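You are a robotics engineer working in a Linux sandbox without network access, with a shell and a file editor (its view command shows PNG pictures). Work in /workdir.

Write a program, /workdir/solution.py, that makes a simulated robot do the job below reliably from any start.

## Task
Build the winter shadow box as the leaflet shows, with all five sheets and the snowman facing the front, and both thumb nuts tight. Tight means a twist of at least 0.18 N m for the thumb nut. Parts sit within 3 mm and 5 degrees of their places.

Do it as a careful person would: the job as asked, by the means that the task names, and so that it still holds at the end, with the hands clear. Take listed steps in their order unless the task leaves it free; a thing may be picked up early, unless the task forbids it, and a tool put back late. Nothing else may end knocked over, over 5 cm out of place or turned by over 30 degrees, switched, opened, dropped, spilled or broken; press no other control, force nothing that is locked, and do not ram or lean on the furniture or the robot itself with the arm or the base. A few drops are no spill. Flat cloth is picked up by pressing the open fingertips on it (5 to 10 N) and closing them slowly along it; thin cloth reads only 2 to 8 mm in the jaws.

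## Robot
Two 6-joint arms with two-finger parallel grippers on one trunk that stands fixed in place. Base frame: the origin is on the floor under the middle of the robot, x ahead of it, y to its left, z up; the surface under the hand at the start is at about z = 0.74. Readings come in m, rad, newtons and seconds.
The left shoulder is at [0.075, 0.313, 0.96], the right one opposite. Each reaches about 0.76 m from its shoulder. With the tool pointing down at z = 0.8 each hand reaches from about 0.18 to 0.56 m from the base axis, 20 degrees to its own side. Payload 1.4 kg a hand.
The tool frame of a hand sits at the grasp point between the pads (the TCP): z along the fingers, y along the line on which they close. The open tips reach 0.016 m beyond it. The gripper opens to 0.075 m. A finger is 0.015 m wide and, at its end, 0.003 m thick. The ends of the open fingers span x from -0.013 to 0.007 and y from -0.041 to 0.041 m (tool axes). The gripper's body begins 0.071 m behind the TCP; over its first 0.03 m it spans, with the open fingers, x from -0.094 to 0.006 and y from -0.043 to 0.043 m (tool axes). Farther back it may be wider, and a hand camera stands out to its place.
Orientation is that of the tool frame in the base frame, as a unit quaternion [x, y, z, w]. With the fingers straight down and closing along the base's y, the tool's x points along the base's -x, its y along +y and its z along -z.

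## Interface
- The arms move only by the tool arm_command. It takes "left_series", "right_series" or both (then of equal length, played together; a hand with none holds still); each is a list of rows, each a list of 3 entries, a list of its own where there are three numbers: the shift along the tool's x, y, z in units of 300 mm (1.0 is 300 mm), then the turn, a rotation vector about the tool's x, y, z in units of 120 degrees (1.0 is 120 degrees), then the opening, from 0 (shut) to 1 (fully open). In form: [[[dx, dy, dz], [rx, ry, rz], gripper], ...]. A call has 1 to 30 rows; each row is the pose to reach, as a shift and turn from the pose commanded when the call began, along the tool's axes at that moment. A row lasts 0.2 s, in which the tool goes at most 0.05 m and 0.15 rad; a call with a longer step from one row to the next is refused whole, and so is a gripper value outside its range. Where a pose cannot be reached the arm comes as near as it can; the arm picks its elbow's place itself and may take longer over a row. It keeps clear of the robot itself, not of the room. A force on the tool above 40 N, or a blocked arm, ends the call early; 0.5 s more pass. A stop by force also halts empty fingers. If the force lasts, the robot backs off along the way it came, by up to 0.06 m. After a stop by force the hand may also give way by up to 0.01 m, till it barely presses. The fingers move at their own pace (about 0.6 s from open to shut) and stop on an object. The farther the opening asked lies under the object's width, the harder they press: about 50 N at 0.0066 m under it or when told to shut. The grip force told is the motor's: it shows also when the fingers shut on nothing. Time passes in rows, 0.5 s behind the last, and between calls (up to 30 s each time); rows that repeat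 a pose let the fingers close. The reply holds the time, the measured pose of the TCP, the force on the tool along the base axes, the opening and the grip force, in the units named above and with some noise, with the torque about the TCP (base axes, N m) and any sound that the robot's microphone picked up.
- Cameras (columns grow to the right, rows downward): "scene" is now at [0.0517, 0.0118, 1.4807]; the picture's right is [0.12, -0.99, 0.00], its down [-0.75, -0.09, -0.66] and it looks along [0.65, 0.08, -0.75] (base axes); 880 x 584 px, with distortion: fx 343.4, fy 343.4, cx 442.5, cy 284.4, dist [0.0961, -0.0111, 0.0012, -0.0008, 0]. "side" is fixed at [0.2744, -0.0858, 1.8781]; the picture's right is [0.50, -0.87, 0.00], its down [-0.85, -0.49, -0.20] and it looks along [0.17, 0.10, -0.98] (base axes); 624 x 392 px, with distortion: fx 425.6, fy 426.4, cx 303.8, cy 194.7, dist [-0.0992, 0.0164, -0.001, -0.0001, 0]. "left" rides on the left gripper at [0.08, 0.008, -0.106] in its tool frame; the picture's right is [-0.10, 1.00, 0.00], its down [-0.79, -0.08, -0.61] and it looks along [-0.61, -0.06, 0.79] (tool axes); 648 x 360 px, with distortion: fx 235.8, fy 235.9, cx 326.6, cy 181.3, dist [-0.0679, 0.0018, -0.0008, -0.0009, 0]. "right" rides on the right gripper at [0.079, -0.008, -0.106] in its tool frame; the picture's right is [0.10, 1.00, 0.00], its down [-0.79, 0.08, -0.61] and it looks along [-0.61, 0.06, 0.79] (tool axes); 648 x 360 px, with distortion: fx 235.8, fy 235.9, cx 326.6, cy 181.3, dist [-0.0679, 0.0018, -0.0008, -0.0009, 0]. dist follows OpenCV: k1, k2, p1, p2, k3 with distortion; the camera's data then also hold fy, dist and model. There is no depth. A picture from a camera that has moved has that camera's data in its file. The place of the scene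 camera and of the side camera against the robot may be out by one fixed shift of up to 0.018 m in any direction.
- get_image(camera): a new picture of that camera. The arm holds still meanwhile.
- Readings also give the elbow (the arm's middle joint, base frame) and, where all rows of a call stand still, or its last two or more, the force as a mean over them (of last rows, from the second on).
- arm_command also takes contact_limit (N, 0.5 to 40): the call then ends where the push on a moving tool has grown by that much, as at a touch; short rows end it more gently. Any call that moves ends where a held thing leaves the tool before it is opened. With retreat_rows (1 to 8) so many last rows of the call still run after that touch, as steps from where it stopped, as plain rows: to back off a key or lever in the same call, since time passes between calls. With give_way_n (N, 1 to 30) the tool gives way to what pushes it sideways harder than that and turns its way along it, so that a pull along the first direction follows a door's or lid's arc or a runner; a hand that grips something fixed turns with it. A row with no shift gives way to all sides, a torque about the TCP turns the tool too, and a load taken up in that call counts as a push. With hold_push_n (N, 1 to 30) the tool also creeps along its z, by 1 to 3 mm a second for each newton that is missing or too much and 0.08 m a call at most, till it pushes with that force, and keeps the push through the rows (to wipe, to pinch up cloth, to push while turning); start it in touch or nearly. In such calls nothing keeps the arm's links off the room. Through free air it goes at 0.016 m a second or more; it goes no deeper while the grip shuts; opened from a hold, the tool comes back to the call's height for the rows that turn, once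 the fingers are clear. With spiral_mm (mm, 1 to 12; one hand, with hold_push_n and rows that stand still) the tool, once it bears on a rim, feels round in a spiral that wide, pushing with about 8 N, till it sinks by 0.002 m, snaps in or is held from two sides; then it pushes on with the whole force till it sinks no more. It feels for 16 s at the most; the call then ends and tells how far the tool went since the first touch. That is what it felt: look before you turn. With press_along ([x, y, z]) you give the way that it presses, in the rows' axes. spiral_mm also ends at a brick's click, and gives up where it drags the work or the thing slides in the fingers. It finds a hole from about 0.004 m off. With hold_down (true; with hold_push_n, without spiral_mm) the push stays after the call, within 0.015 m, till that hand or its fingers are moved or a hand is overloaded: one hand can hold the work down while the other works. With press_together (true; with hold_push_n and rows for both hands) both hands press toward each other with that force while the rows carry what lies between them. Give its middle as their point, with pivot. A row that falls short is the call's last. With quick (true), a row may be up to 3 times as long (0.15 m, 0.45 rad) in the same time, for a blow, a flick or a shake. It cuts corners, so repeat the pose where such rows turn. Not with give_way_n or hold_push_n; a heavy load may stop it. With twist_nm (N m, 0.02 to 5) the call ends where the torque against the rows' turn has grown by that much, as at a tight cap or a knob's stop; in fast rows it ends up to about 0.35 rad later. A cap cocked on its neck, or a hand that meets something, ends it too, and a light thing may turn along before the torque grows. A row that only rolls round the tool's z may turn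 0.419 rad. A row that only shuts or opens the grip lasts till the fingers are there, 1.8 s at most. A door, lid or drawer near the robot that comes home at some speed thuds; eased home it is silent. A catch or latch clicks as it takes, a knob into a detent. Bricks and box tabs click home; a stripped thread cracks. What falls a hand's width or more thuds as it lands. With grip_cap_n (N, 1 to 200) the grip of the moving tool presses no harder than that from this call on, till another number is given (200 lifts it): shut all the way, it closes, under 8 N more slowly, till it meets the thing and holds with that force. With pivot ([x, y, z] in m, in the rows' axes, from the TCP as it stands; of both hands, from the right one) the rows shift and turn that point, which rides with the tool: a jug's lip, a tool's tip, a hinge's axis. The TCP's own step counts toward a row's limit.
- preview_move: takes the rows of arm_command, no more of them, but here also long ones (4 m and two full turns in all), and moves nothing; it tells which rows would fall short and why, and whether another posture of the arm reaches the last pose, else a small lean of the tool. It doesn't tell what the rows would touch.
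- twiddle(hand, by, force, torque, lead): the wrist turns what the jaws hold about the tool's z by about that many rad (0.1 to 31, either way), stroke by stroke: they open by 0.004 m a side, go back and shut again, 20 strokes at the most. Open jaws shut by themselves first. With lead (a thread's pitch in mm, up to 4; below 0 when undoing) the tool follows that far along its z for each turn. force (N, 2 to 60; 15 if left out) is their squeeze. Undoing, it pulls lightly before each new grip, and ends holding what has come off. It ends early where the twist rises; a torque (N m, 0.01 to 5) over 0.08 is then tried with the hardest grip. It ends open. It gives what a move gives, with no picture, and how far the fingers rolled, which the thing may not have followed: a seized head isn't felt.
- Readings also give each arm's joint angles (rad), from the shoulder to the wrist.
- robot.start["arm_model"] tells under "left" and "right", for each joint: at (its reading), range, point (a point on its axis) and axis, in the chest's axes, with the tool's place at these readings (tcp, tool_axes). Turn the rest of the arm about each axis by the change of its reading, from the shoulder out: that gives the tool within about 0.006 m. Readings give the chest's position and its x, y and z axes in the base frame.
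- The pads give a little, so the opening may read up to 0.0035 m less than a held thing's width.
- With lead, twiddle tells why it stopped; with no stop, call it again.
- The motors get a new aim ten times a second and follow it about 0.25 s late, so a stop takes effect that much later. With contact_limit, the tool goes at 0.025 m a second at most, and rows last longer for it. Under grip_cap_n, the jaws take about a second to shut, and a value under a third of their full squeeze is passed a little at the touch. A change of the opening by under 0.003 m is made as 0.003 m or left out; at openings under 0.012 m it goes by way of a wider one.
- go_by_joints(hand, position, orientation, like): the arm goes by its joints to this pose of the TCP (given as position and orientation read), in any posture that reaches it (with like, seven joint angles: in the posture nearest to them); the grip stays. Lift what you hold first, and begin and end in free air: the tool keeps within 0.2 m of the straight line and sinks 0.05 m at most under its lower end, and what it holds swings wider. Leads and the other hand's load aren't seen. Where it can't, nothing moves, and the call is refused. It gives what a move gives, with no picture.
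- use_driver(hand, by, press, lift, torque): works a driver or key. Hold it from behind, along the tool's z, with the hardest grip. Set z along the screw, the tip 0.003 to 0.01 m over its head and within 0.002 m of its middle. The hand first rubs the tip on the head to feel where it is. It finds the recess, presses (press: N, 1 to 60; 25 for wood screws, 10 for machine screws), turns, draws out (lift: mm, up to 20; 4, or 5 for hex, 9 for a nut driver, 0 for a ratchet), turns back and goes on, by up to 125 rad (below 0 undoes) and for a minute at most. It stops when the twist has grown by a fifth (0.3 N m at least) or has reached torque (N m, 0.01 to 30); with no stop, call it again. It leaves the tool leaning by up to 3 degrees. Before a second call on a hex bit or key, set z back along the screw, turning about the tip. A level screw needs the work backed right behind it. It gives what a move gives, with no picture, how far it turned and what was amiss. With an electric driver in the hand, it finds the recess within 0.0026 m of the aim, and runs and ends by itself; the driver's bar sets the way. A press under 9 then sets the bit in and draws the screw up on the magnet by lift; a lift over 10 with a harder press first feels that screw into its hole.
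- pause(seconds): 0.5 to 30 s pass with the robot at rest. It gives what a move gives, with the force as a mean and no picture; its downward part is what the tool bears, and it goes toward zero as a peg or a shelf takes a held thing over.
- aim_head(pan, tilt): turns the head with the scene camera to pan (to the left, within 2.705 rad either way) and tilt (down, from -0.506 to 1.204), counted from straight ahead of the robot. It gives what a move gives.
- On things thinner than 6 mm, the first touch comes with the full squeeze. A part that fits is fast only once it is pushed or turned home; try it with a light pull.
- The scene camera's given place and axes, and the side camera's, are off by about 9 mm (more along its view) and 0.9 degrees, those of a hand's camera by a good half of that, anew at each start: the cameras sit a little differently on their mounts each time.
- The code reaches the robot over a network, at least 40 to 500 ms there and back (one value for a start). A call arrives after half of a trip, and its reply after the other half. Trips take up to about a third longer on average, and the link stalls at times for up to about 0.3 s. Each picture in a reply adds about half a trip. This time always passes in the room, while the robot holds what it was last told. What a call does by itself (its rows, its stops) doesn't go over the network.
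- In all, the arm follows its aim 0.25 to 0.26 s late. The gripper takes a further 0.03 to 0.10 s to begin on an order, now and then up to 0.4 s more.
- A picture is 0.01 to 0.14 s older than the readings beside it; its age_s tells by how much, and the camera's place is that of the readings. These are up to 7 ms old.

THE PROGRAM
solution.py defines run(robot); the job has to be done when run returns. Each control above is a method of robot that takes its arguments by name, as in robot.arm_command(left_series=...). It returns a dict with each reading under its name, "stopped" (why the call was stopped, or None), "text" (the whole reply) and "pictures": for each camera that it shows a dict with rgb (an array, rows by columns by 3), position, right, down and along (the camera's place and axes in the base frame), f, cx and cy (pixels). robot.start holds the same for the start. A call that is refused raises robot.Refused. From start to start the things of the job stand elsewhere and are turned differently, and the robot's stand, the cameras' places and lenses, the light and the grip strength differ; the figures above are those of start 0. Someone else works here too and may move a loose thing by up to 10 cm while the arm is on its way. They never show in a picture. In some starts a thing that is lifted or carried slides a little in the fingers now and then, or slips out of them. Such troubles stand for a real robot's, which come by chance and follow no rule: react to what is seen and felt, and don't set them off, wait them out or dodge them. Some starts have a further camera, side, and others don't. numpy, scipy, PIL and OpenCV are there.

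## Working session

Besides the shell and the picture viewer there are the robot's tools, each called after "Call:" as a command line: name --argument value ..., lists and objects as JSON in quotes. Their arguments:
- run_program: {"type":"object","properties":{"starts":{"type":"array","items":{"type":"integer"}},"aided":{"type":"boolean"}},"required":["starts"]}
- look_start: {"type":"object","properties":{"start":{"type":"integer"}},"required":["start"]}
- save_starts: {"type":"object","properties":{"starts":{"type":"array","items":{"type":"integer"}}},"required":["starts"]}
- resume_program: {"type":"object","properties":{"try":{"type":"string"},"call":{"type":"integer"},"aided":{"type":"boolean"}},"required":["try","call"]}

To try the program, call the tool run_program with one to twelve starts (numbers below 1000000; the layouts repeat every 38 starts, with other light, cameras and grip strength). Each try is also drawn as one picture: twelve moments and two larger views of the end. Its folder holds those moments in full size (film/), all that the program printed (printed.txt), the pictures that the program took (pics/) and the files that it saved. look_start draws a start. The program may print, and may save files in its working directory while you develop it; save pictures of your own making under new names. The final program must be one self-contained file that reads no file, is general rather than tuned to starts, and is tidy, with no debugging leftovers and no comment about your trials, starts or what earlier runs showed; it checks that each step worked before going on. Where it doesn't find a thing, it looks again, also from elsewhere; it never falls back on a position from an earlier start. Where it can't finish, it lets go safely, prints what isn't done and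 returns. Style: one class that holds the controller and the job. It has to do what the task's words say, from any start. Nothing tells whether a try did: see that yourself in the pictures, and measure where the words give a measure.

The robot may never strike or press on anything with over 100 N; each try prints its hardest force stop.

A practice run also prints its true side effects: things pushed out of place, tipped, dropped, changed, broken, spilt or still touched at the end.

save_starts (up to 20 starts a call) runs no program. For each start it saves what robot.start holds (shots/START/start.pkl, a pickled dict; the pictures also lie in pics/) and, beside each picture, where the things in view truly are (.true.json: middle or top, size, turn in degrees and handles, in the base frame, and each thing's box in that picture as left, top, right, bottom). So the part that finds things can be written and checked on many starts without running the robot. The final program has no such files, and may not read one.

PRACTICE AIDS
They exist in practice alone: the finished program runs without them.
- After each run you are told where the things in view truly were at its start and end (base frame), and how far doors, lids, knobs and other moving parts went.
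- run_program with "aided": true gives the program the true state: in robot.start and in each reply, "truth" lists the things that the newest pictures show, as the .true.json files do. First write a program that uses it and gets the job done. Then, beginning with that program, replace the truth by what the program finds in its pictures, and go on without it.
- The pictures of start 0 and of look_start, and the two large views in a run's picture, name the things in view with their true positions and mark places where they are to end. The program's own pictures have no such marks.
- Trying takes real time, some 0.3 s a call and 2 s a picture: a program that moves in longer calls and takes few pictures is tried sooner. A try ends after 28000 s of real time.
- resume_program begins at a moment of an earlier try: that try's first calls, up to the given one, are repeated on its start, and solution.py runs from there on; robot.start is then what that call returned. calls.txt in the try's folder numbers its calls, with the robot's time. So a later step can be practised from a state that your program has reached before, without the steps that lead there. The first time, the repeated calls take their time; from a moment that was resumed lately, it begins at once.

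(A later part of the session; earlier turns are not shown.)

```bash
cd /workdir && cat > /tmp/p3.py <<'E'
from ed import sub
import re
# --- model
sub('b_model.py','''def square_part(outline, solids, **facts):
    return SimpleNamespace(outline=lambda eye: outline, own=solids, solids=solids, **facts)
''','''def square_part(outline, solids, **facts):
    return SimpleNamespace(outline=outline, own=solids, solids=solids, lying=None, **facts)


def sheet_part(corners):
    """A sheet whose window or picture has its edges along a chain of corners, given by y and z."""
    rim = brick_outline(2, 70, 0, 100, 16)
    picture = np.vstack([line((0, *a), (0, *b), max(1, round(math.dist(a, b) / 6)))
                         for a, b in zip(corners, corners[1:])])

    def outline(eye):
        face = moved(pose((math.copysign(2 * MM, eye[0]), 0, 0)), picture)
        return np.vstack([rim, face]) if abs(unit(eye)[0]) > 0.3 else rim

    return square_part(outline, [solid((-2, -70, 0), (2, 70, 100))], waist=94 * MM, width=4 * MM)
''')
sub('b_model.py','''ROOF = square_part(
    np.vstack([brick_outline(56, 92, 0, 8, 16), brick_outline(9, 17.2, 8, 30, 5)]
              + [circle(np.array([0, y, 8]) * MM, 3.7 * MM, 10) for y in (-78, 78)]),
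    [solid((-56, -92, 0), (56, 92, 8)), solid((-9, -17.2, 8), (9, 17.2, 30))],
''','''ROOF_OUTLINE = np.vstack([brick_outline(56, 92, 0, 8, 16), brick_outline(9, 17.2, 8, 30, 5)]
                         + [circle(np.array([0, y, 8]) * MM, 3.7 * MM, 10) for y in (-78, 78)])
ROOF = square_part(
    lambda eye: ROOF_OUTLINE, [solid((-56, -92, 0), (56, 92, 8)), solid((-9, -17.2, 8), (9, 17.2, 30))],
''')
sub('b_model.py','''    waist=21 * MM, lying=None)
SHEET = square_part(brick_outline(2, 70, 0, 100, 16), [solid((-2, -70, 0), (2, 70, 100))],
                    waist=94 * MM, width=4 * MM, lying=None)
''','''    waist=21 * MM)
WINDOW = [(58, 24), (58, 88), (-58, 88), (-58, 24)]
ARCH = [(58, 15), (58, 66), (37, 86), (-37, 86), (-58, 66), (-58, 15), (58, 15)]
MOON = [(-31 + 9.5 * math.cos(a), 72 + 9.5 * math.sin(a)) for a in np.arange(13) * 30 * DEG]
''')
sub('b_model.py','''PARTS = {"snowman": SNOWMAN, "fir": FIR, "roof": ROOF, **dict.fromkeys(NUTS, NUT), **dict.fromkeys(SLOTS, SHEET)}
''','''PARTS = {"snowman": SNOWMAN, "fir": FIR, "roof": ROOF, **dict.fromkeys(NUTS, NUT),
         **{name: sheet_part(edges) for name, edges in zip(SLOTS, (MOON, WINDOW, WINDOW, WINDOW, ARCH))}}
''')
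sub('b_model.py','moved(roof, ROOF.outline(eye))','moved(roof, ROOF_OUTLINE)')
E
PYTHONPATH=. python3 /tmp/p3.py; grep -n "fit_resting\|self.spot(\|self.seek(\|self.grounded(\|\.lying\|lies(" src/*.py | cut -c1-170
```

```text
src/b_model.py:237:def lies(T):
src/g_find.py:33:        if part.lying:
src/g_find.py:34:            stances.append(([rz(a * DEG) @ ry(part.lying[0]) for a in range(0, 360, 15)], part.lying[1]))
src/g_find.py:55:        hits = self.seek(view, part, allowed)[:6]
src/g_find.py:58:            fit = max((self.fit_resting([view], part, hit.pose @ pose(R=rz(a * DEG)), solids) for a in turns),
src/g_find.py:66:    def fit_resting(views, part, T, solids):
src/g_find.py:75:        elif lies(T):
src/g_find.py:149:        hits = self.spot(view, PARTS[name], self.unclaimed(name), self.solids(name))
src/g_find.py:150:        print("DBG find", name, view.camera, [(round(h.colour,2), round(h.match,2), round(h.shown,2), lies(h.pose)) for h in hits[:3]])
src/g_find.py:189:        fit = self.fit_resting([view], part, T, solids)
src/g_find.py:192:            hits = self.spot(view, part, lambda at: free(at) & (np.linalg.norm(at - T[:3, 3], axis=1) < 0.06), solids)
src/g_find.py:199:        self.put(name, self.grounded(part, fit.pose, view.pose[:3, 3]))
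src/g_find.py:204:        lift = part.lying[1] if part.lying and lies(T) else 0.0
src/g_find.py:277:        if found and name == "snowman" and not lies(self.where(name)):
src/g_find.py:287:            elif name != "snowman" or self.face_known or lies(self.where(name)):
src/g_find.py:291:        if faceless < 3 or lies(self.where(name)):
src/i_handle.py:18:        elif lies(at):
src/i_handle.py:82:            lean = 0.0 if lies(goal) else max(0.0, -38 * DEG - pitch)
src/i_handle.py:206:        self.put(name, self.grounded(PARTS[name], self.where(name), view.pose[:3, 3]), hand)
src/i_handle.py:266:        if best or not lies(at):
src/i_handle.py:270:            T = pose(spot[:3, 3] + np.r_[-R[:2, 2] * part.height / 2, part.lying[1]], R)
src/i_handle.py:282:        if not lies(plan.goal):
src/i_handle.py:296:            plan = None if lies(self.where(name)) else to_seat(self.where(name))
src/j_job.py:124:        if lies(T) or x < BOARD_LOW[0] + 0.011 or y < BOARD_LOW[1] + 0.011:
src/j_job.py:179:        return np.linalg.norm(T[:3, 3] - seat[:3, 3]) < 0.0045 and not lies(T)
```

```bash
cd /workdir && wc -l src/* && cat src/b_model.py && cat src/g_find.py
```

```text
   244 src/a_head.py
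   244 src/b_model.py
   180 src/c_vision.py
    59 src/d_colour.py
   253 src/e_control.py
    72 src/f_look.py
   294 src/g_find.py
   148 src/h_plan.py
   306 src/i_handle.py
   412 src/j_job.py
     4 src/z_run.py
  2216 total

# ---------------------------------------------------------------- the kit
# The box frame has its origin on the table under the middle of the shadow box, x to its back and y to its left.
# An outline is an array of rows: a point, the edge's direction there, and the way it must face to be seen.
# A solid is a box given as (pose, low corner, high corner).

BOARD_LOW, BOARD_HIGH = np.array([-116, -360, 0]) * MM, np.array([144, 360, 9]) * MM
BOARD_TOP, FLOOR_TOP, RING_TOP, WALL_TOP, ROOF_TOP, STUD_TOP = np.array([9, 21, 27.7, 123, 131, 141.5]) * MM
THREAD_TOP, THREAD_PITCH = 136.5 * MM, 1 * MM
PERCH = THREAD_TOP - ROOF_TOP
WALL_MIDDLE, WALL_FRONT = 75.7 * MM, -32 * MM
STUDS = np.array([[20, 78.3], [20, -78.3]]) * MM
RINGS = {"snowman": np.array([-54, 40]) * MM, "fir": np.array([-54, -45]) * MM}
SLOTS = {"night sky": 60 * MM, "village": 40 * MM, "fir wood": 20 * MM, "snowdrift": 0.0, "front arch": -20 * MM}
RAILS_X, RAILS_Y = (np.arange(5) * 45 - 76) * MM, 235 * MM
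RAILS = [pose((x, RAILS_Y, BOARD_TOP)) for x in RAILS_X]
SHEET_COLOURS = {"night sky": "blue", "village": "purple", "fir wood": "green", "snowdrift": "white", "front arch": "red"}


def solid(low, high, T=None, scale=MM):
    return np.eye(4) if T is None else T, np.minimum(low, high) * scale, np.maximum(low, high) * scale


def moved_solids(T, solids):
    return [(T @ frame, low, high) for frame, low, high in solids]


def moved(T, outline):
    return np.hstack([apply(T, outline[:, :3]), outline[:, 3:6] @ T[:3, :3].T, outline[:, 6:] @ T[:3, :3].T])


def line(a, b, count, facing=(0, 0, 0), scale=MM):
    a, b = np.array(a) * scale, np.array(b) * scale
    points = a + (b - a) * ((np.arange(count) + 0.5) / count)[:, None]
    return np.hstack([points, np.tile(np.r_[unit(b - a), facing], (count, 1))])


def circle(centre, radius, count, facing=0):
    a = np.arange(count) * 2 * math.pi / count
    out = np.c_[np.cos(a), np.sin(a), 0 * a]
    return np.hstack([np.array(centre) + radius * out, np.cross([0, 0, 1], out), facing * out])


def frame_model():
    """Outline and solids of the shadow box's frame."""
    edges = [line((-74, -90, 21), (-74, 90, 21), 24), line((73.5, -60, 21), (73.5, 60, 21), 16)]
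    solids = [solid((-74, -90, 9), (74, 90, 21))]
    for s in (1, -1):
        solids += [solid((-32, s * 73.5, 21), (72, s * 87, 123)), solid((-31, s * 64.5, 21), (71, s * 73.5, 122.5))]
        edges += [line((-74, s * 90, 21), (-40, s * 90, 21), 5), line((-32, s * 87, 123), (72, s * 87, 123), 20)]
        for x, tooth in ((-32, -31), (72, 71)):
            edges += [line((x, s * 87, 21), (x, s * 87, 123), 18), line((x, s * 74, 123), (x, s * 87, 123), 3),
                      line((tooth, s * 64.5, 21), (tooth, s * 64.5, 111), 14)]
        for x in (slot / MM for slot in SLOTS.values()):
            edges.append(line((x - 3, s * 73.5, 123), (x + 3, s * 73.5, 123), 2))
            for e in (1, -1):
                edges += [line((x + e * 2.17, s * 64.5, 24), (x + e * 2.17, s * 64.5, 105), 10, (0, -s, 0)),
                          line((x + e * 4.2, s * 66.5, 123), (x + e * 4.2, s * 71.5, 123), 2)]
            if x < 50:
                edges.append(line((x + 6.2, s * 64.5, 123), (x + 13.8, s * 64.5, 123), 3))
    for x, y in RINGS.values():
        edges += [circle((x, y, RING_TOP), 17.2 * MM, 24), circle((x, y, RING_TOP), 13.55 * MM, 20)]
    return np.vstack(edges), solids


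def board_model():
    """Outline and solids of the board with its rails."""
    edges = [line((x, -360, 9), (x, 360, 9), 60) for x in (-115.8, 143.6)]
    edges += [line((-116, y, 9), (144, y, 9), 24) for y in (-360, 360)]
    solids = [solid(BOARD_LOW, BOARD_HIGH, scale=1)]
    for x in RAILS_X / MM:
        edges += [line((x - 8.3, 175, z), (x - 8.3, 295, z), 10) for z in (9, 22)]
        solids.append(solid((x - 8.3, 174.5, 9), (x + 8.3, 295.5, 22)))
    return np.vstack(edges), solids


FRAME_OUTLINE, FRAME_SOLIDS = frame_model()
BOARD_OUTLINE, BOARD_SOLIDS = board_model()
ROOF_PLACE = solid((-36, -92, 123), (76, 92, 131))
BODY = [solid((-200, -500, 0), (182, 500, 860)), solid((-200, -500, 0), (160, 500, 905)),
        solid((-50, 215, 0), (145, 385, 1000)), solid((-50, -215, 0), (145, -385, 1000))]


def finger_outline(opening):
    """The fingers' outline as their own hand's camera sees it."""
    edges = []
    for s in (1, -1):
        def at(x, thick, z):
            return np.array([x, s * (opening / MM / 2 + thick), z])

        tip, heel = at(5.6, 2.56, 15.8), at(-8.1, 0, 16)
        kink = at(5.07, 7.49, -10)
        for a, b, count in ((tip, kink, 12), (kink, at(5.55, 23.65, -50), 16), (heel, at(-46.6, 1.83, -30), 14),
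                            (at(6, 0, 16), heel, 5), (tip, at(5.6, 0, 15.8), 3)):
            edges.append(line(a + 0.18 * (b - a), b - 0.12 * (b - a), count))
    return np.vstack(edges)


def ball(centre, radius, low, high, colour):
    angles = np.linspace(*np.arcsin(np.clip((np.array([low, high]) - centre) / radius, -1, 1)), 9)[:-1]
    return [(radius * math.cos(a), centre + radius * math.sin(a), colour) for a in angles]


def band(radii, heights, lean=0.0, count=16):
    """Points on circles about z, each with a surface normal that leans up from the level by lean."""
    rings = [circle((0, 0, z * MM), r * MM, count, 1) for r, z in np.broadcast(radii, heights)]
    points = np.vstack(rings)
    return np.c_[points[:, :3], points[:, 6:8] * math.cos(lean), np.full(len(points), math.sin(lean))]


def turned_part(profile, **facts):
    """A solid of revolution about z, from rows of radius, height and the colour of the way to the next row."""
    rim = np.array([row[:2] for row in profile], float) * MM
    normals, colours = unit(np.diff(rim, axis=0)[:, ::-1] * [1, -1]), [row[2] for row in profile]
    levels = np.arange(rim[0, 1] + 0.5 * MM, rim[-1, 1], 1.5 * MM)
    radii = np.interp(levels, rim[:, 1], rim[:, 0])

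    def hidden(points, eye):
        way = (eye - points)[:, None]
        along = (levels - points[:, 2:]) / (way[..., 2] + 1e-9)
        passing = np.linalg.norm(points[:, None, :2] + along[..., None] * way[..., :2], axis=-1)
        return ((along > 0) & (passing < radii - 0.35 * MM)).any(1)

    def outline(eye):
        bearing, out = math.atan2(eye[1], eye[0]), math.hypot(eye[0], eye[1])
        rows = [np.zeros((0, 9))]
        for k, (a, b, (nr, nz)) in enumerate(zip(rim, rim[1:], normals)):
            cosine = (nr * a[0] - nz * (eye[2] - a[1])) / (nr * out + 1e-12)
            for angle in (math.acos(cosine), -math.acos(cosine)) if abs(cosine) < 1 else ():
                ends = [rz(bearing + angle) @ [r, 0, z] for r, z in (a, b)]
                rows.append(line(*ends, max(1, round(np.linalg.norm(b - a) / (2 * MM))), scale=1))
            if k:
                ring = circle((0, 0, a[1]), a[0], max(6, round(a[0] / (0.4 * MM))))
                radial = ring[:, :2] @ eye[:2] / max(a[0], 1e-6) - a[0]
                below, above = (n[0] * radial + n[1] * (eye[2] - a[1]) > 0 for n in normals[k - 1:k + 1])
                rows.append(ring[(below | above) if colours[k - 1] != colours[k] else below != above])
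        rows = np.vstack(rows)
        return rows[~hidden(rows[:, :3], eye)]

    radius, height = rim.max(0)
    step = np.linspace(rim[0, 1], height, 1 + math.ceil((height - rim[0, 1]) / 0.02))
    widths = [radii[(levels > a) & (levels < b)].max() for a, b in zip(step, step[1:])]
    return SimpleNamespace(
        outline=outline, hidden=hidden, own=[], radius=radius, height=height, **facts,
        solids=[solid((-w, -w, a), (w, w, b), scale=1) for w, a, b in zip(widths, step, step[1:])])


def brick_outline(x, y, low, high, count):
    corners = [(-x, -y), (x, -y), (x, y), (-x, y)]
    return np.vstack([line((*a, z0), (*(a if z0 != z1 else b), z1), count if z0 == z1 else 2)
                      for a, b in zip(corners, corners[1:] + corners[:1])
                      for z0, z1 in ((low, low), (high, high), (low, high))])


def square_part(outline, solids, **facts):
    return SimpleNamespace(outline=outline, own=solids, solids=solids, lying=None, **facts)


def sheet_part(corners):
    """A sheet whose window or picture has its edges along a chain of corners, given by y and z."""
    rim = brick_outline(2, 70, 0, 100, 16)
    picture = np.vstack([line((0, *a), (0, *b), max(1, round(math.dist(a, b) / 6)))
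                         for a, b in zip(corners, corners[1:])])

    def outline(eye):
        face = moved(pose((math.copysign(2 * MM, eye[0]), 0, 0)), picture)
        return np.vstack([rim, face]) if abs(unit(eye)[0]) > 0.3 else rim

    return square_part(outline, [solid((-2, -70, 0), (2, 70, 100))], waist=94 * MM, width=4 * MM)


# A part's paint tells where each colour shows on it; its first colour is the one to look for.
# Its waist is the height of the place to grip, and its width the size across that place.
# A figure may lie on its side, with the given tilt of its axis and height of its origin.
STUD = turned_part([(2.9, 123, "steel")] + ball(138.6, 2.9, 138.6, 141.5, "steel") + [(0, 141.5, "steel")])
SNOWMAN = turned_part(
    [(0, 0, "pink"), (12.6, 0, "pink"), (12.6, 7.2, "pink")] + ball(19, 13, 7.2, 30.6, "white")
    + ball(38.2, 9.5, 30.6, 45.9, "white")
    + [(5.5, 45.9, "black"), (10, 45.9, "black"), (10, 48.1, "black"), (7.5, 48.1, "teal"), (7.5, 51, "teal"),
       (6.5, 51, "black"), (6.5, 59, "black"), (0, 59, "black")],
    paint={"pink": np.vstack([band(12.6, [1.5, 5]), band(8, 0, -math.pi / 2)]),
           "white": np.vstack([band(12.5, [17, 23], 0.2), band(9, 37)]),
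           "black": np.vstack([band(6.5, [53, 57]), band(4, 59, math.pi / 2)])},
    waist=19 * MM, width=26 * MM, lying=(95.5 * DEG, 14.8 * MM))
FIR = turned_part(
    [(0, 0, "yellow"), (12.8, 0, "yellow"), (12.8, 7, "yellow"), (3.5, 7, "brown"), (3.5, 13, "green"),
     (14.4, 13, "green"), (14.4, 21.1, "green"), (8.9, 28.4, "green"), (11.4, 28.4, "green"), (11.4, 36.2, "green"),
     (6.9, 42, "green"), (8.1, 42, "green"), (0, 61, "green")],
    paint={"green": np.vstack([band(14, [15, 20]), band([10.5, 11, 6.5, 3], [25, 33, 44, 52], 0.4)]),
           "yellow": np.vstack([band(12.6, [1.5, 5], -0.7), band(8, 0, -math.pi / 2)])},
    waist=18 * MM, width=28.5 * MM, lying=(101 * DEG, 18.2 * MM))
NUT = turned_part(
    [(0, 0, "brass"), (6.2, 0, "brass"), (6.2, 3.9, "brass"), (12.5, 3.9, "brass"), (12.5, 12.8, "face"),
     (2.9, 12.8, "hole"), (0, 12.8, "hole")],
    paint={"yellow": np.vstack([band([6, 11], 13, math.pi / 2), band(12.7, [6, 11])]),
           "not yellow": band(19, 8, math.pi / 2)},
    waist=9 * MM, width=25.6 * MM, lying=None)
ROOF_OUTLINE = np.vstack([brick_outline(56, 92, 0, 8, 16), brick_outline(9, 17.2, 8, 30, 5)]
                         + [circle(np.array([0, y, 8]) * MM, 3.7 * MM, 10) for y in (-78, 78)])
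ROOF = square_part(
    lambda eye: ROOF_OUTLINE, [solid((-56, -92, 0), (56, 92, 8)), solid((-9, -17.2, 8), (9, 17.2, 30))],
    paint={"red": np.vstack([band([3, 8], 30, math.pi / 2), band(9, [14, 24])]),
           "white": band([42, 52], 8, math.pi / 2)},
    waist=21 * MM)
WINDOW = [(58, 24), (58, 88), (-58, 88), (-58, 24)]
ARCH = [(58, 15), (58, 66), (37, 86), (-37, 86), (-58, 66), (-58, 15), (58, 15)]
MOON = [(-31 + 9.5 * math.cos(a), 72 + 9.5 * math.sin(a)) for a in np.arange(13) * 30 * DEG]
NOSE = np.array([(r, 0, 38) for r in (10.5, 11.5, 12.5, 13.5)]) * MM
BUTTONS_AND_EYES = np.array([(12.6, 0, 15.7), (12.5, 0, 23.2), (8.6, 3.4, 41.2), (8.6, -3.4, 41.2)]) * MM
FIGURES, NUTS = ("snowman", "fir"), ("first nut", "second nut")
PARTS = {"snowman": SNOWMAN, "fir": FIR, "roof": ROOF, **dict.fromkeys(NUTS, NUT),
         **{name: sheet_part(edges) for name, edges in zip(SLOTS, (MOON, WINDOW, WINDOW, WINDOW, ARCH))}}


# The poses against the box in which each part is in its place.
SEATS = {**{name: [pose((x, y, FLOOR_TOP), rz(math.pi))] for name, (x, y) in RINGS.items()},
         **{name: [pose((x, 0, FLOOR_TOP))] for name, x in SLOTS.items()},
         "roof": [pose((STUDS[0, 0], 0, WALL_TOP), rz(turn)) for turn in (0, math.pi)],
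         **{name: [pose((x, y, ROOF_TOP))] for name, (x, y) in zip(NUTS, STUDS)}}


def patch(xs, ys, z):
    return np.array([(x * MM, y * MM, z * MM, 0, 0, 1) for x in xs for y in ys])


BOX_PAINT = {"wood": np.vstack([patch([-108, -96], range(-350, 351, 50), 9), patch([-80, -40, 0], [-350, 350], 9)]),
             "not wood": np.vstack([patch([-126, -140], range(-350, 351, 50), 0), patch([-80, -40, 0], [-372, 372], 0)]),
             "white": patch([-66, -20, 20, 60], [-15, 15], 21)}


def box_outline(eye, roof):
    """The outline of the frame with its studs, and of the roof if that has a pose."""
    studs = [moved(pose((x, y, 0)), STUD.outline(eye - [x, y, 0])[::2]) for x, y in STUDS]
    return np.vstack([FRAME_OUTLINE, *studs, *([] if roof is None else [moved(roof, ROOF_OUTLINE)] * 2)])


def lies(T):
    return T[2, 2] < 0.7


def closest_twin(part, T, other):
    """Of the poses that look like T, the one that is turned most like the other."""
    turns = (0, math.pi) if part.own else np.arange(360) * DEG
    return T @ pose(R=max((rz(a) for a in turns), key=lambda R: np.sum(T[:3, :3] @ R * other[:3, :3])))

    # ------------------------------------------------------------ finding things

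    def find_box(self, view):
        """Searches a whole view for the box, by the board's colour and then by the edges."""
        maps, guess = colour_maps(view), pose((0.5, 0.0, self.table))
        for span, count, turn in ((0.3, 31, 0.12), (0.03, 13, 0.025)):
            poses = scatter(guess[:3, 3], span, count, [rz(k * turn) @ guess[:3, :3] for k in range(-5, 6)])
            guess = poses[paint_scores(view, maps, BOX_PAINT, poses).argmax()]
        best = fit_box(view, guess, moved_solids(guess, FRAME_SOLIDS + BOARD_SOLIDS), 0.07)
        if best.match < 0.55 or best.count < 200:
            return False
        self.state[48:] = *best.pose[:2, 3], heading(best.pose)
        self.doubt[48:], self.doubt[:, 48:] = 0, 0
        self.loosen_box(0.02, 0.03)
        return True

    def ground(self, points, radius, on_roof):
        """The height of what lies under each point; not a number where a step is too near to stand on."""
        x, y = apply(inv(self.box), points)[..., :2].T
        height = np.full(np.shape(x), np.nan if on_roof else 0.0)
        for _, low, high in (ROOF_PLACE,) if on_roof else (BOARD_SOLIDS[0], FRAME_SOLIDS[0]):
            out = np.maximum(np.maximum(low[0] - x, x - high[0]), np.maximum(low[1] - y, y - high[1]))
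            height = np.where(out < 0.002, high[2], np.where(out < radius, np.nan, height))
        return self.table + height

    def seek(self, view, part, allowed):
< truncated lines 285-291 >
... @ ry(part.lying[0]) for a in range(0, 360, 15)], part.lying[1]))
        pixels = peaks(maps[key], 0.004 * view.focus[0] / (view.pose[2, 3] - self.table), 0.08, 60)
        for pixel, on_roof in itertools.product(pixels, {False, "roof" in self.done}):
            spot = at_height(view, pixel, self.table + (ROOF_TOP if on_roof else BOARD_TOP) + middle[2])
            if not allowed(spot[None])[0] or any(np.linalg.norm(spot - other) < 0.015 for other in spots):
                continue
            spots.append(spot)
            for turns, lift in stances:
                poses = np.vstack([scatter(spot - R @ middle, 0.02, 11, [R]) for R in turns])
                for _ in range(2):
                    poses[:, 2, 3] = lift + self.ground(poses[:, :3, 3] + poses[:, :3, 2] * part.waist, 0.008, on_roof)
                    real, poses = np.isfinite(poses[:, 2, 3]), np.nan_to_num(poses)
                    scores = paint_scores(view, maps, part.paint, poses) * (real & allowed(poses[:, :3, 3]))
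                    best = poses[scores.argmax()]
                    poses = scatter(best[:3, 3], 0.004, 9, [rz(a * DEG) @ best[:3, :3] for a in (0, -4, 4, -8, 8)])
                if scores.max() > 0.4:
                    found.append(SimpleNamespace(colour=scores.max(), pose=best))
        return sorted(found, key=lambda hit: -hit.colour)

    def spot(self, view, part, allowed, solids):
        """Like seek, with each pose fitted to the edges and rated by both."""
        hits = self.seek(view, part, allowed)[:6]
        for hit in hits:
            turns = range(0, 180, 12) if part is ROOF else (0,)
            fit = max((self.fit_resting([view], part, hit.pose @ pose(R=rz(a * DEG)), solids) for a in turns),
                      key=lambda fit: fit.match)
            shown = fit.count / len(part.outline(apply(inv(fit.pose), view.pose[:3, 3])))
            hit.pose, hit.match, hit.merit = fit.pose, fit.match, fit.match * hit.colour * min(1.0, 2 * shown)
            hit.shown = shown  # DBG
        return sorted(hits, key=lambda hit: -hit.merit)

    @staticmethod
    def fit_resting(views, part, T, solids):
        """Fits a part that rests on something, and so keeps its height and its stance."""
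        up, steps, handicap = 0.0025 if views[0].camera in SIDE else 0.001, (0, -0.003, 0.003), 0.04
        searches = [(9, 7, 5, 3, 2, 2), (5, 4, 3, 2, 2), (2, 2, 2, 2)]
        if part is ROOF:
            doubt, searches, shifts = [0.004, 0.004, up, 0.005, 0.005, 0.2], [(8, 6, 4, 3, 2, 2)], []
        elif part is SHEET:
            doubt, searches, handicap = [0.002, 0.008, up, 0.003, 0.03, 0.01], [(6, 4, 3, 2, 2), (3, 2, 2)], 0.15
            shifts = [pose((x, 0, 0), ry(lean)) for x in steps for lean in (0, -0.08, 0.08)]
        elif lies(T):
            doubt = [up, 0.004, 0.004, 0.2, 0.02, 1e-4]
            shifts = [pose((0, y, z), rx((y - top) / part.height)) for y, top, z in itertools.product(steps, repeat=3)]
        else:
            doubt, shifts = [0.004, 0.004, up, 0.005, 0.005, 1e-4], [pose((x, y, 0)) for x in steps for y in steps]

        def best(starts, searches):
            return max((fit_pose(views, part.outline, start, doubt, solids, part.own, reaches)
                        for start in starts for reaches in searches), key=lambda fit: fit.match)

        fit = best([T], searches)
        if shifts and fit.match < 0.85 and views[0].camera in SIDE:
            other = best([T @ shift for shift in shifts[1:]], searches if part is SHEET else [(3, 2, 2)])
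            if other.match > fit.match + handicap:
                return other
        return fit

    def in_reach_zone(self, points):
        """Where loose things may be: on the table in front of the leaflet, but not among the sheets in the rack."""
        x, y, _ = apply(inv(self.box), points).T
        rack = (np.abs(y - RAILS_Y) < 0.09) & (x > RAILS_X[0] - 0.02) & (x < BOARD_HIGH[0])
        return (points[:, 0] > 0.16) & (points[:, 0] < self.back) & (np.abs(y) < 0.6) & ~rack

    def unclaimed(self, name):
        """A test for the places at which a thing may be: not where another thing or a ring is known to be."""
        others = self.things.keys() - {name}
        solids = [piece for other in others for piece in moved_solids(self.where(other), PARTS[other].solids)]
        if name in NUTS:
            solids.append(solid((-20, -20, 0), (20, 20, 30), self.box @ pose(np.r_[RINGS["fir"], 0])))

        def allowed(points):
            good = self.in_reach_zone(points)
            for frame, low, high in solids:
                local = apply(inv(frame), np.c_[points[:, :2], np.full(len(points), frame[2, 3] + 0.004)])
                gap = np.linalg.norm(np.maximum(np.maximum(low - local, local - high), 0), axis=1)
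                good &= (gap > 0.006) | (points[:, 2] > apply(frame, [low, high])[:, 2].max() - 0.002)
            return good

        return allowed

    def overview(self, pan=0.0):
        """A picture from the head, with its pose corrected by the box."""
        if abs(self.reading["head pan, tilt"][0] - pan) + abs(self.reading["head pan, tilt"][1] - 1.0) > 0.03:
            self.note(self.robot.aim_head(pan=pan, tilt=1.0))
        view = self.snap("scene")
        view.anchored = self.sight_box(view)
        return view

    def find_sheets(self, view):
        """Tells the sheets in the rails apart by the colour of their top bars."""
        maps, names, places = colour_maps(view), list(SLOTS), [self.box @ T for T in RAILS]
        shares = np.array([[bar_colour(view, maps, name, T) for T in places] for name in names])
        rails = list(max(itertools.permutations(range(5)), key=lambda order: shares[range(5), order].sum()))
        print("DBG sheets", rails, shares[range(5), rails])
        if shares[range(5), rails].min() < 0.25:
            return False
        for name, rail in zip(names, rails):
            self.put(name, places[rail])
        return True

    def find_sheet(self, name):
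        """Looks from close by whether a sheet stands in its slot or in one of the free rails."""
        last = self.things[name].pose
        for T in sorted(RAILS + SEATS[name], key=lambda T: np.linalg.norm((T - last)[:2, 3])):
            if all(np.linalg.norm((self.things[other].pose - T)[:3, 3]) > 0.012 for other in SLOTS.keys() - {name}):
                self.put(name, self.box @ T)
                for yaw in (-30, -60):
                    view = self.close_view(name, yaw * DEG)
                    if self.refit(name, view) and bar_colour(view, colour_maps(view), name, self.where(name)) > 0.25:
                        return
        raise Trouble(f"the {name} sheet stands neither in the rails nor in its slot")

    def find_in(self, view, name):
        """Looks for a loose thing anywhere in a view, and notes its place if it shows clearly."""
        hits = self.spot(view, PARTS[name], self.unclaimed(name), self.solids(name))
        print("DBG find", name, view.camera, [(round(h.colour,2), round(h.match,2), round(h.shown,2), lies(h.pose)) for h in hits[:3]])
        if name in NUTS and name in self.things:
            hits.sort(key=lambda hit: (hit.merit < 0.6, np.linalg.norm(hit.pose[:3, 3] - self.where(name)[:3, 3])))
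        if not hits or hits[0].merit < (0.34 if name in FIGURES else 0.6):
            return False
        self.put(name, hits[0].pose)
        if name == "snowman":
            self.face_known = False
        return True

    def find(self, *names):
        """Finds these things and all lost ones: from the head, then with the hands out of the way, then with the hands."""
        self.lost += [name for name in names if name not in self.lost]
        for name in SLOTS.keys() & self.lost:
            self.find_sheet(name)
            self.lost.remove(name)

        def search(view):
            self.lost = [name for name in self.lost if not self.find_in(view, name)]
            return not self.lost

        if not self.lost or search(self.overview()):
            return
        for hand in SIDE:
            self.park(hand)
        if search(self.overview(-0.25)):
            return
        for hand, y, turn in (("right", -0.2, 0), ("right", -0.16, 40), ("right", -0.42, 0), ("left", 0.05, -30),
                              ("left", 0.25, 0)):
            view = self.look_at(hand, apply(self.box, (-0.06, y, 0.03)), turn * DEG, 65 * DEG, 0.3)
            self.sight_box(view)
            self.park(hand)
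            if search(view):
                return
        raise Trouble(f"the {self.lost[0]} is nowhere to be seen")

    def refit(self, name, view):
        """Corrects a resting thing's pose by a close view. Tells whether it still is about where it was."""
        part, T, solids = PARTS[name], self.where(name), self.solids(name)
        fit = self.fit_resting([view], part, T, solids)
        if fit.match < 0.75 and part is not SHEET:
            free = self.unclaimed(name)
            hits = self.spot(view, part, lambda at: free(at) & (np.linalg.norm(at - T[:3, 3], axis=1) < 0.06), solids)
            if hits and hits[0].match > fit.match + 0.03:
                fit = SimpleNamespace(pose=closest_twin(part, hits[0].pose, T), match=hits[0].match, count=fit.count)
        print("DBG refit", name, round(fit.match,2), fit.count, (fit.pose[:3,3]-T[:3,3])*1000, self.dbg_error(name, fit.pose))
        painted = name in FIGURES and paint_scores(view, colour_maps(view), part.paint, fit.pose[None])[0] > 0.55
        if fit.match < (0.45 if painted else 0.6) or fit.count < (15 if part is SHEET else 25):
            return False
        self.put(name, self.grounded(part, fit.pose, view.pose[:3, 3]))
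        return True

    def grounded(self, part, T, eye):
        """T moved along the line of sight to the nearest height at which the part can rest."""
        lift = part.lying[1] if part.lying and lies(T) else 0.0
        drop = min(self.table + lift + np.array([0, BOARD_TOP, FLOOR_TOP, WALL_TOP, ROOF_TOP, THREAD_TOP]) - T[2, 3], key=abs)
        sight = apply(T, (0, 0, part.waist)) - eye
        return pose(sight * drop / sight[2]) @ T if abs(drop) < 0.0045 else T

    def refit_held(self, name, *views, resting=False):
        """Corrects a held thing's pose in the hand.

        One view hardly tells how far off a small thing is. While it rests on something, its height settles that;
        in the air it is taken to stay as it is, or else to have slid downward.
        """
        part, T, hand = PARTS[name], self.where(name), self.things[name].hand
        tool, solids = self.tool(hand), self.solids(name)
        pinch = pose(apply(tool, PINCH), rz(heading(tool, 1) - math.pi / 2))
        back = inv(pinch) @ T
        level, upright = (0.003, 0.003) if part.own else (0.003, 0.0002) if resting else (0.0006, 0.003)
        spin = 0.01 if part.own else 0.03

        def outline(eye):
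            return moved(back, part.outline(apply(inv(back), eye)))

        fit = max((fit_pose(views, outline, pinch @ pose(R=ry(turn)), [level, 0.001, upright, spin, 0.1, spin],
                            solids, moved_solids(back, part.own), reaches)
                   for turn in (0, -0.1, 0.1, -0.25, 0.25) for reaches in ((8, 6, 4, 3, 2, 2), (3, 2, 2))),
                  key=lambda fit: fit.match - 0.3 * abs(untwist(inv(pinch) @ fit.pose)[4]))
        change = untwist(inv(pinch) @ fit.pose)
        print("DBG held", name, "resting" if resting else "", round(fit.match,2), fit.count, change*1000, self.dbg_error(name, fit.pose @ back))
        if fit.match < 0.6 or fit.count < 20:
            return False
        if part is not NUT or resting or np.linalg.norm(change * [1, 1, 1, 0, 0.02, 0]) > 0.0015:
            self.put(name, fit.pose @ back, hand)
        return True

    def read_face(self, view, span=100 * DEG):
        """Turns the snowman's noted pose to where it faces, if its face shows within span of the camera's bearing."""
        T = self.where("snowman")
        eye = apply(inv(T), view.pose[:3, 3])
        turns = math.atan2(eye[1], eye[0]) + np.arange(-span, span, DEG)
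        red, green, blue = np.log(cv2.GaussianBlur(view.rgb.astype(np.float32), (0, 0), 0.7) + 10).transpose(2, 0, 1)
        disc = cv2.getStructuringElement(cv2.MORPH_ELLIPSE, (int(0.006 * view.focus[0] / np.linalg.norm(eye)) | 1,) * 2)
        merit = 1.0
        for dots, image, shares, least in ((NOSE, red - blue, [0.25] * 4, 0.0),
                                           (BUTTONS_AND_EYES, -green, [0.5, 0.5, 0.15, 0.15], 0.03)):
            points = np.vstack([dots @ rz(turn).T for turn in turns])
            shown = ~SNOWMAN.hidden(points * [1.05, 1.05, 1], eye) & in_sight(view, apply(T, points))
            pixels = project(view, apply(T, points)).astype(np.float32)
            values = cv2.remap(cv2.morphologyEx(image, cv2.MORPH_TOPHAT, disc), pixels[None], None, cv2.INTER_CUBIC)
            merit = merit * np.sqrt(least + (values[0].clip(0) * shown).reshape(len(turns), -1) @ shares)
        print("DBG face", merit.max().round(2), round(turns[merit.argmax()] / DEG))
        if merit.max() < 0.11:
            return False
        peak = np.maximum(merit - 0.6 * merit.max(), 0) * (np.abs(turns - turns[merit.argmax()]) < 20 * DEG)
        self.put("snowman", T @ pose(R=rz(np.average(turns, weights=peak))))
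        self.face_known = True
        print("DBG face turn", self.dbg_error("snowman"))
        return True

    def close_view(self, name, yaw=None, elevation=55 * DEG, reach=0.17):
        """A picture of a thing from close by, taken with the nearer hand."""
        point = apply(self.where(name), (0, 0, PARTS[name].waist))
        hand = "left" if point[1] > 0.1 else "right"
        self.park(OTHER[hand])
        self.grip(hand, JAW)
        if yaw is None:
            yaw = math.atan2(point[1] - SIDE[hand] * SHOULDER[1], point[0])
        view = self.look_at(hand, point, yaw, elevation, reach, (name,))
        self.sight_box(view)
        return view

    def inspect(self, name, *viewpoint):
        """Looks at a thing from close by. Tells whether it was where it should be."""
        view = self.close_view(name, *viewpoint)
        found = self.refit(name, view)
        if found and name == "snowman" and not lies(self.where(name)):
            self.read_face(view)
        return found

    def examine(self, name):
        """Makes sure of a loose thing's pose. A snowman whose face shows from no side is turned away from the robot."""
        faceless = 0
        for yaw in (None, 70 * DEG, -70 * DEG, 105 * DEG, -105 * DEG):
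            if not self.inspect(name, yaw):
                self.find(name)
            elif name != "snowman" or self.face_known or lies(self.where(name)):
                return
            else:
                faceless += 1
        if faceless < 3 or lies(self.where(name)):
            raise Trouble(f"the {name} cannot be made out")
        self.put(name, pose(self.where(name)[:3, 3]))
        self.face_known = True
```

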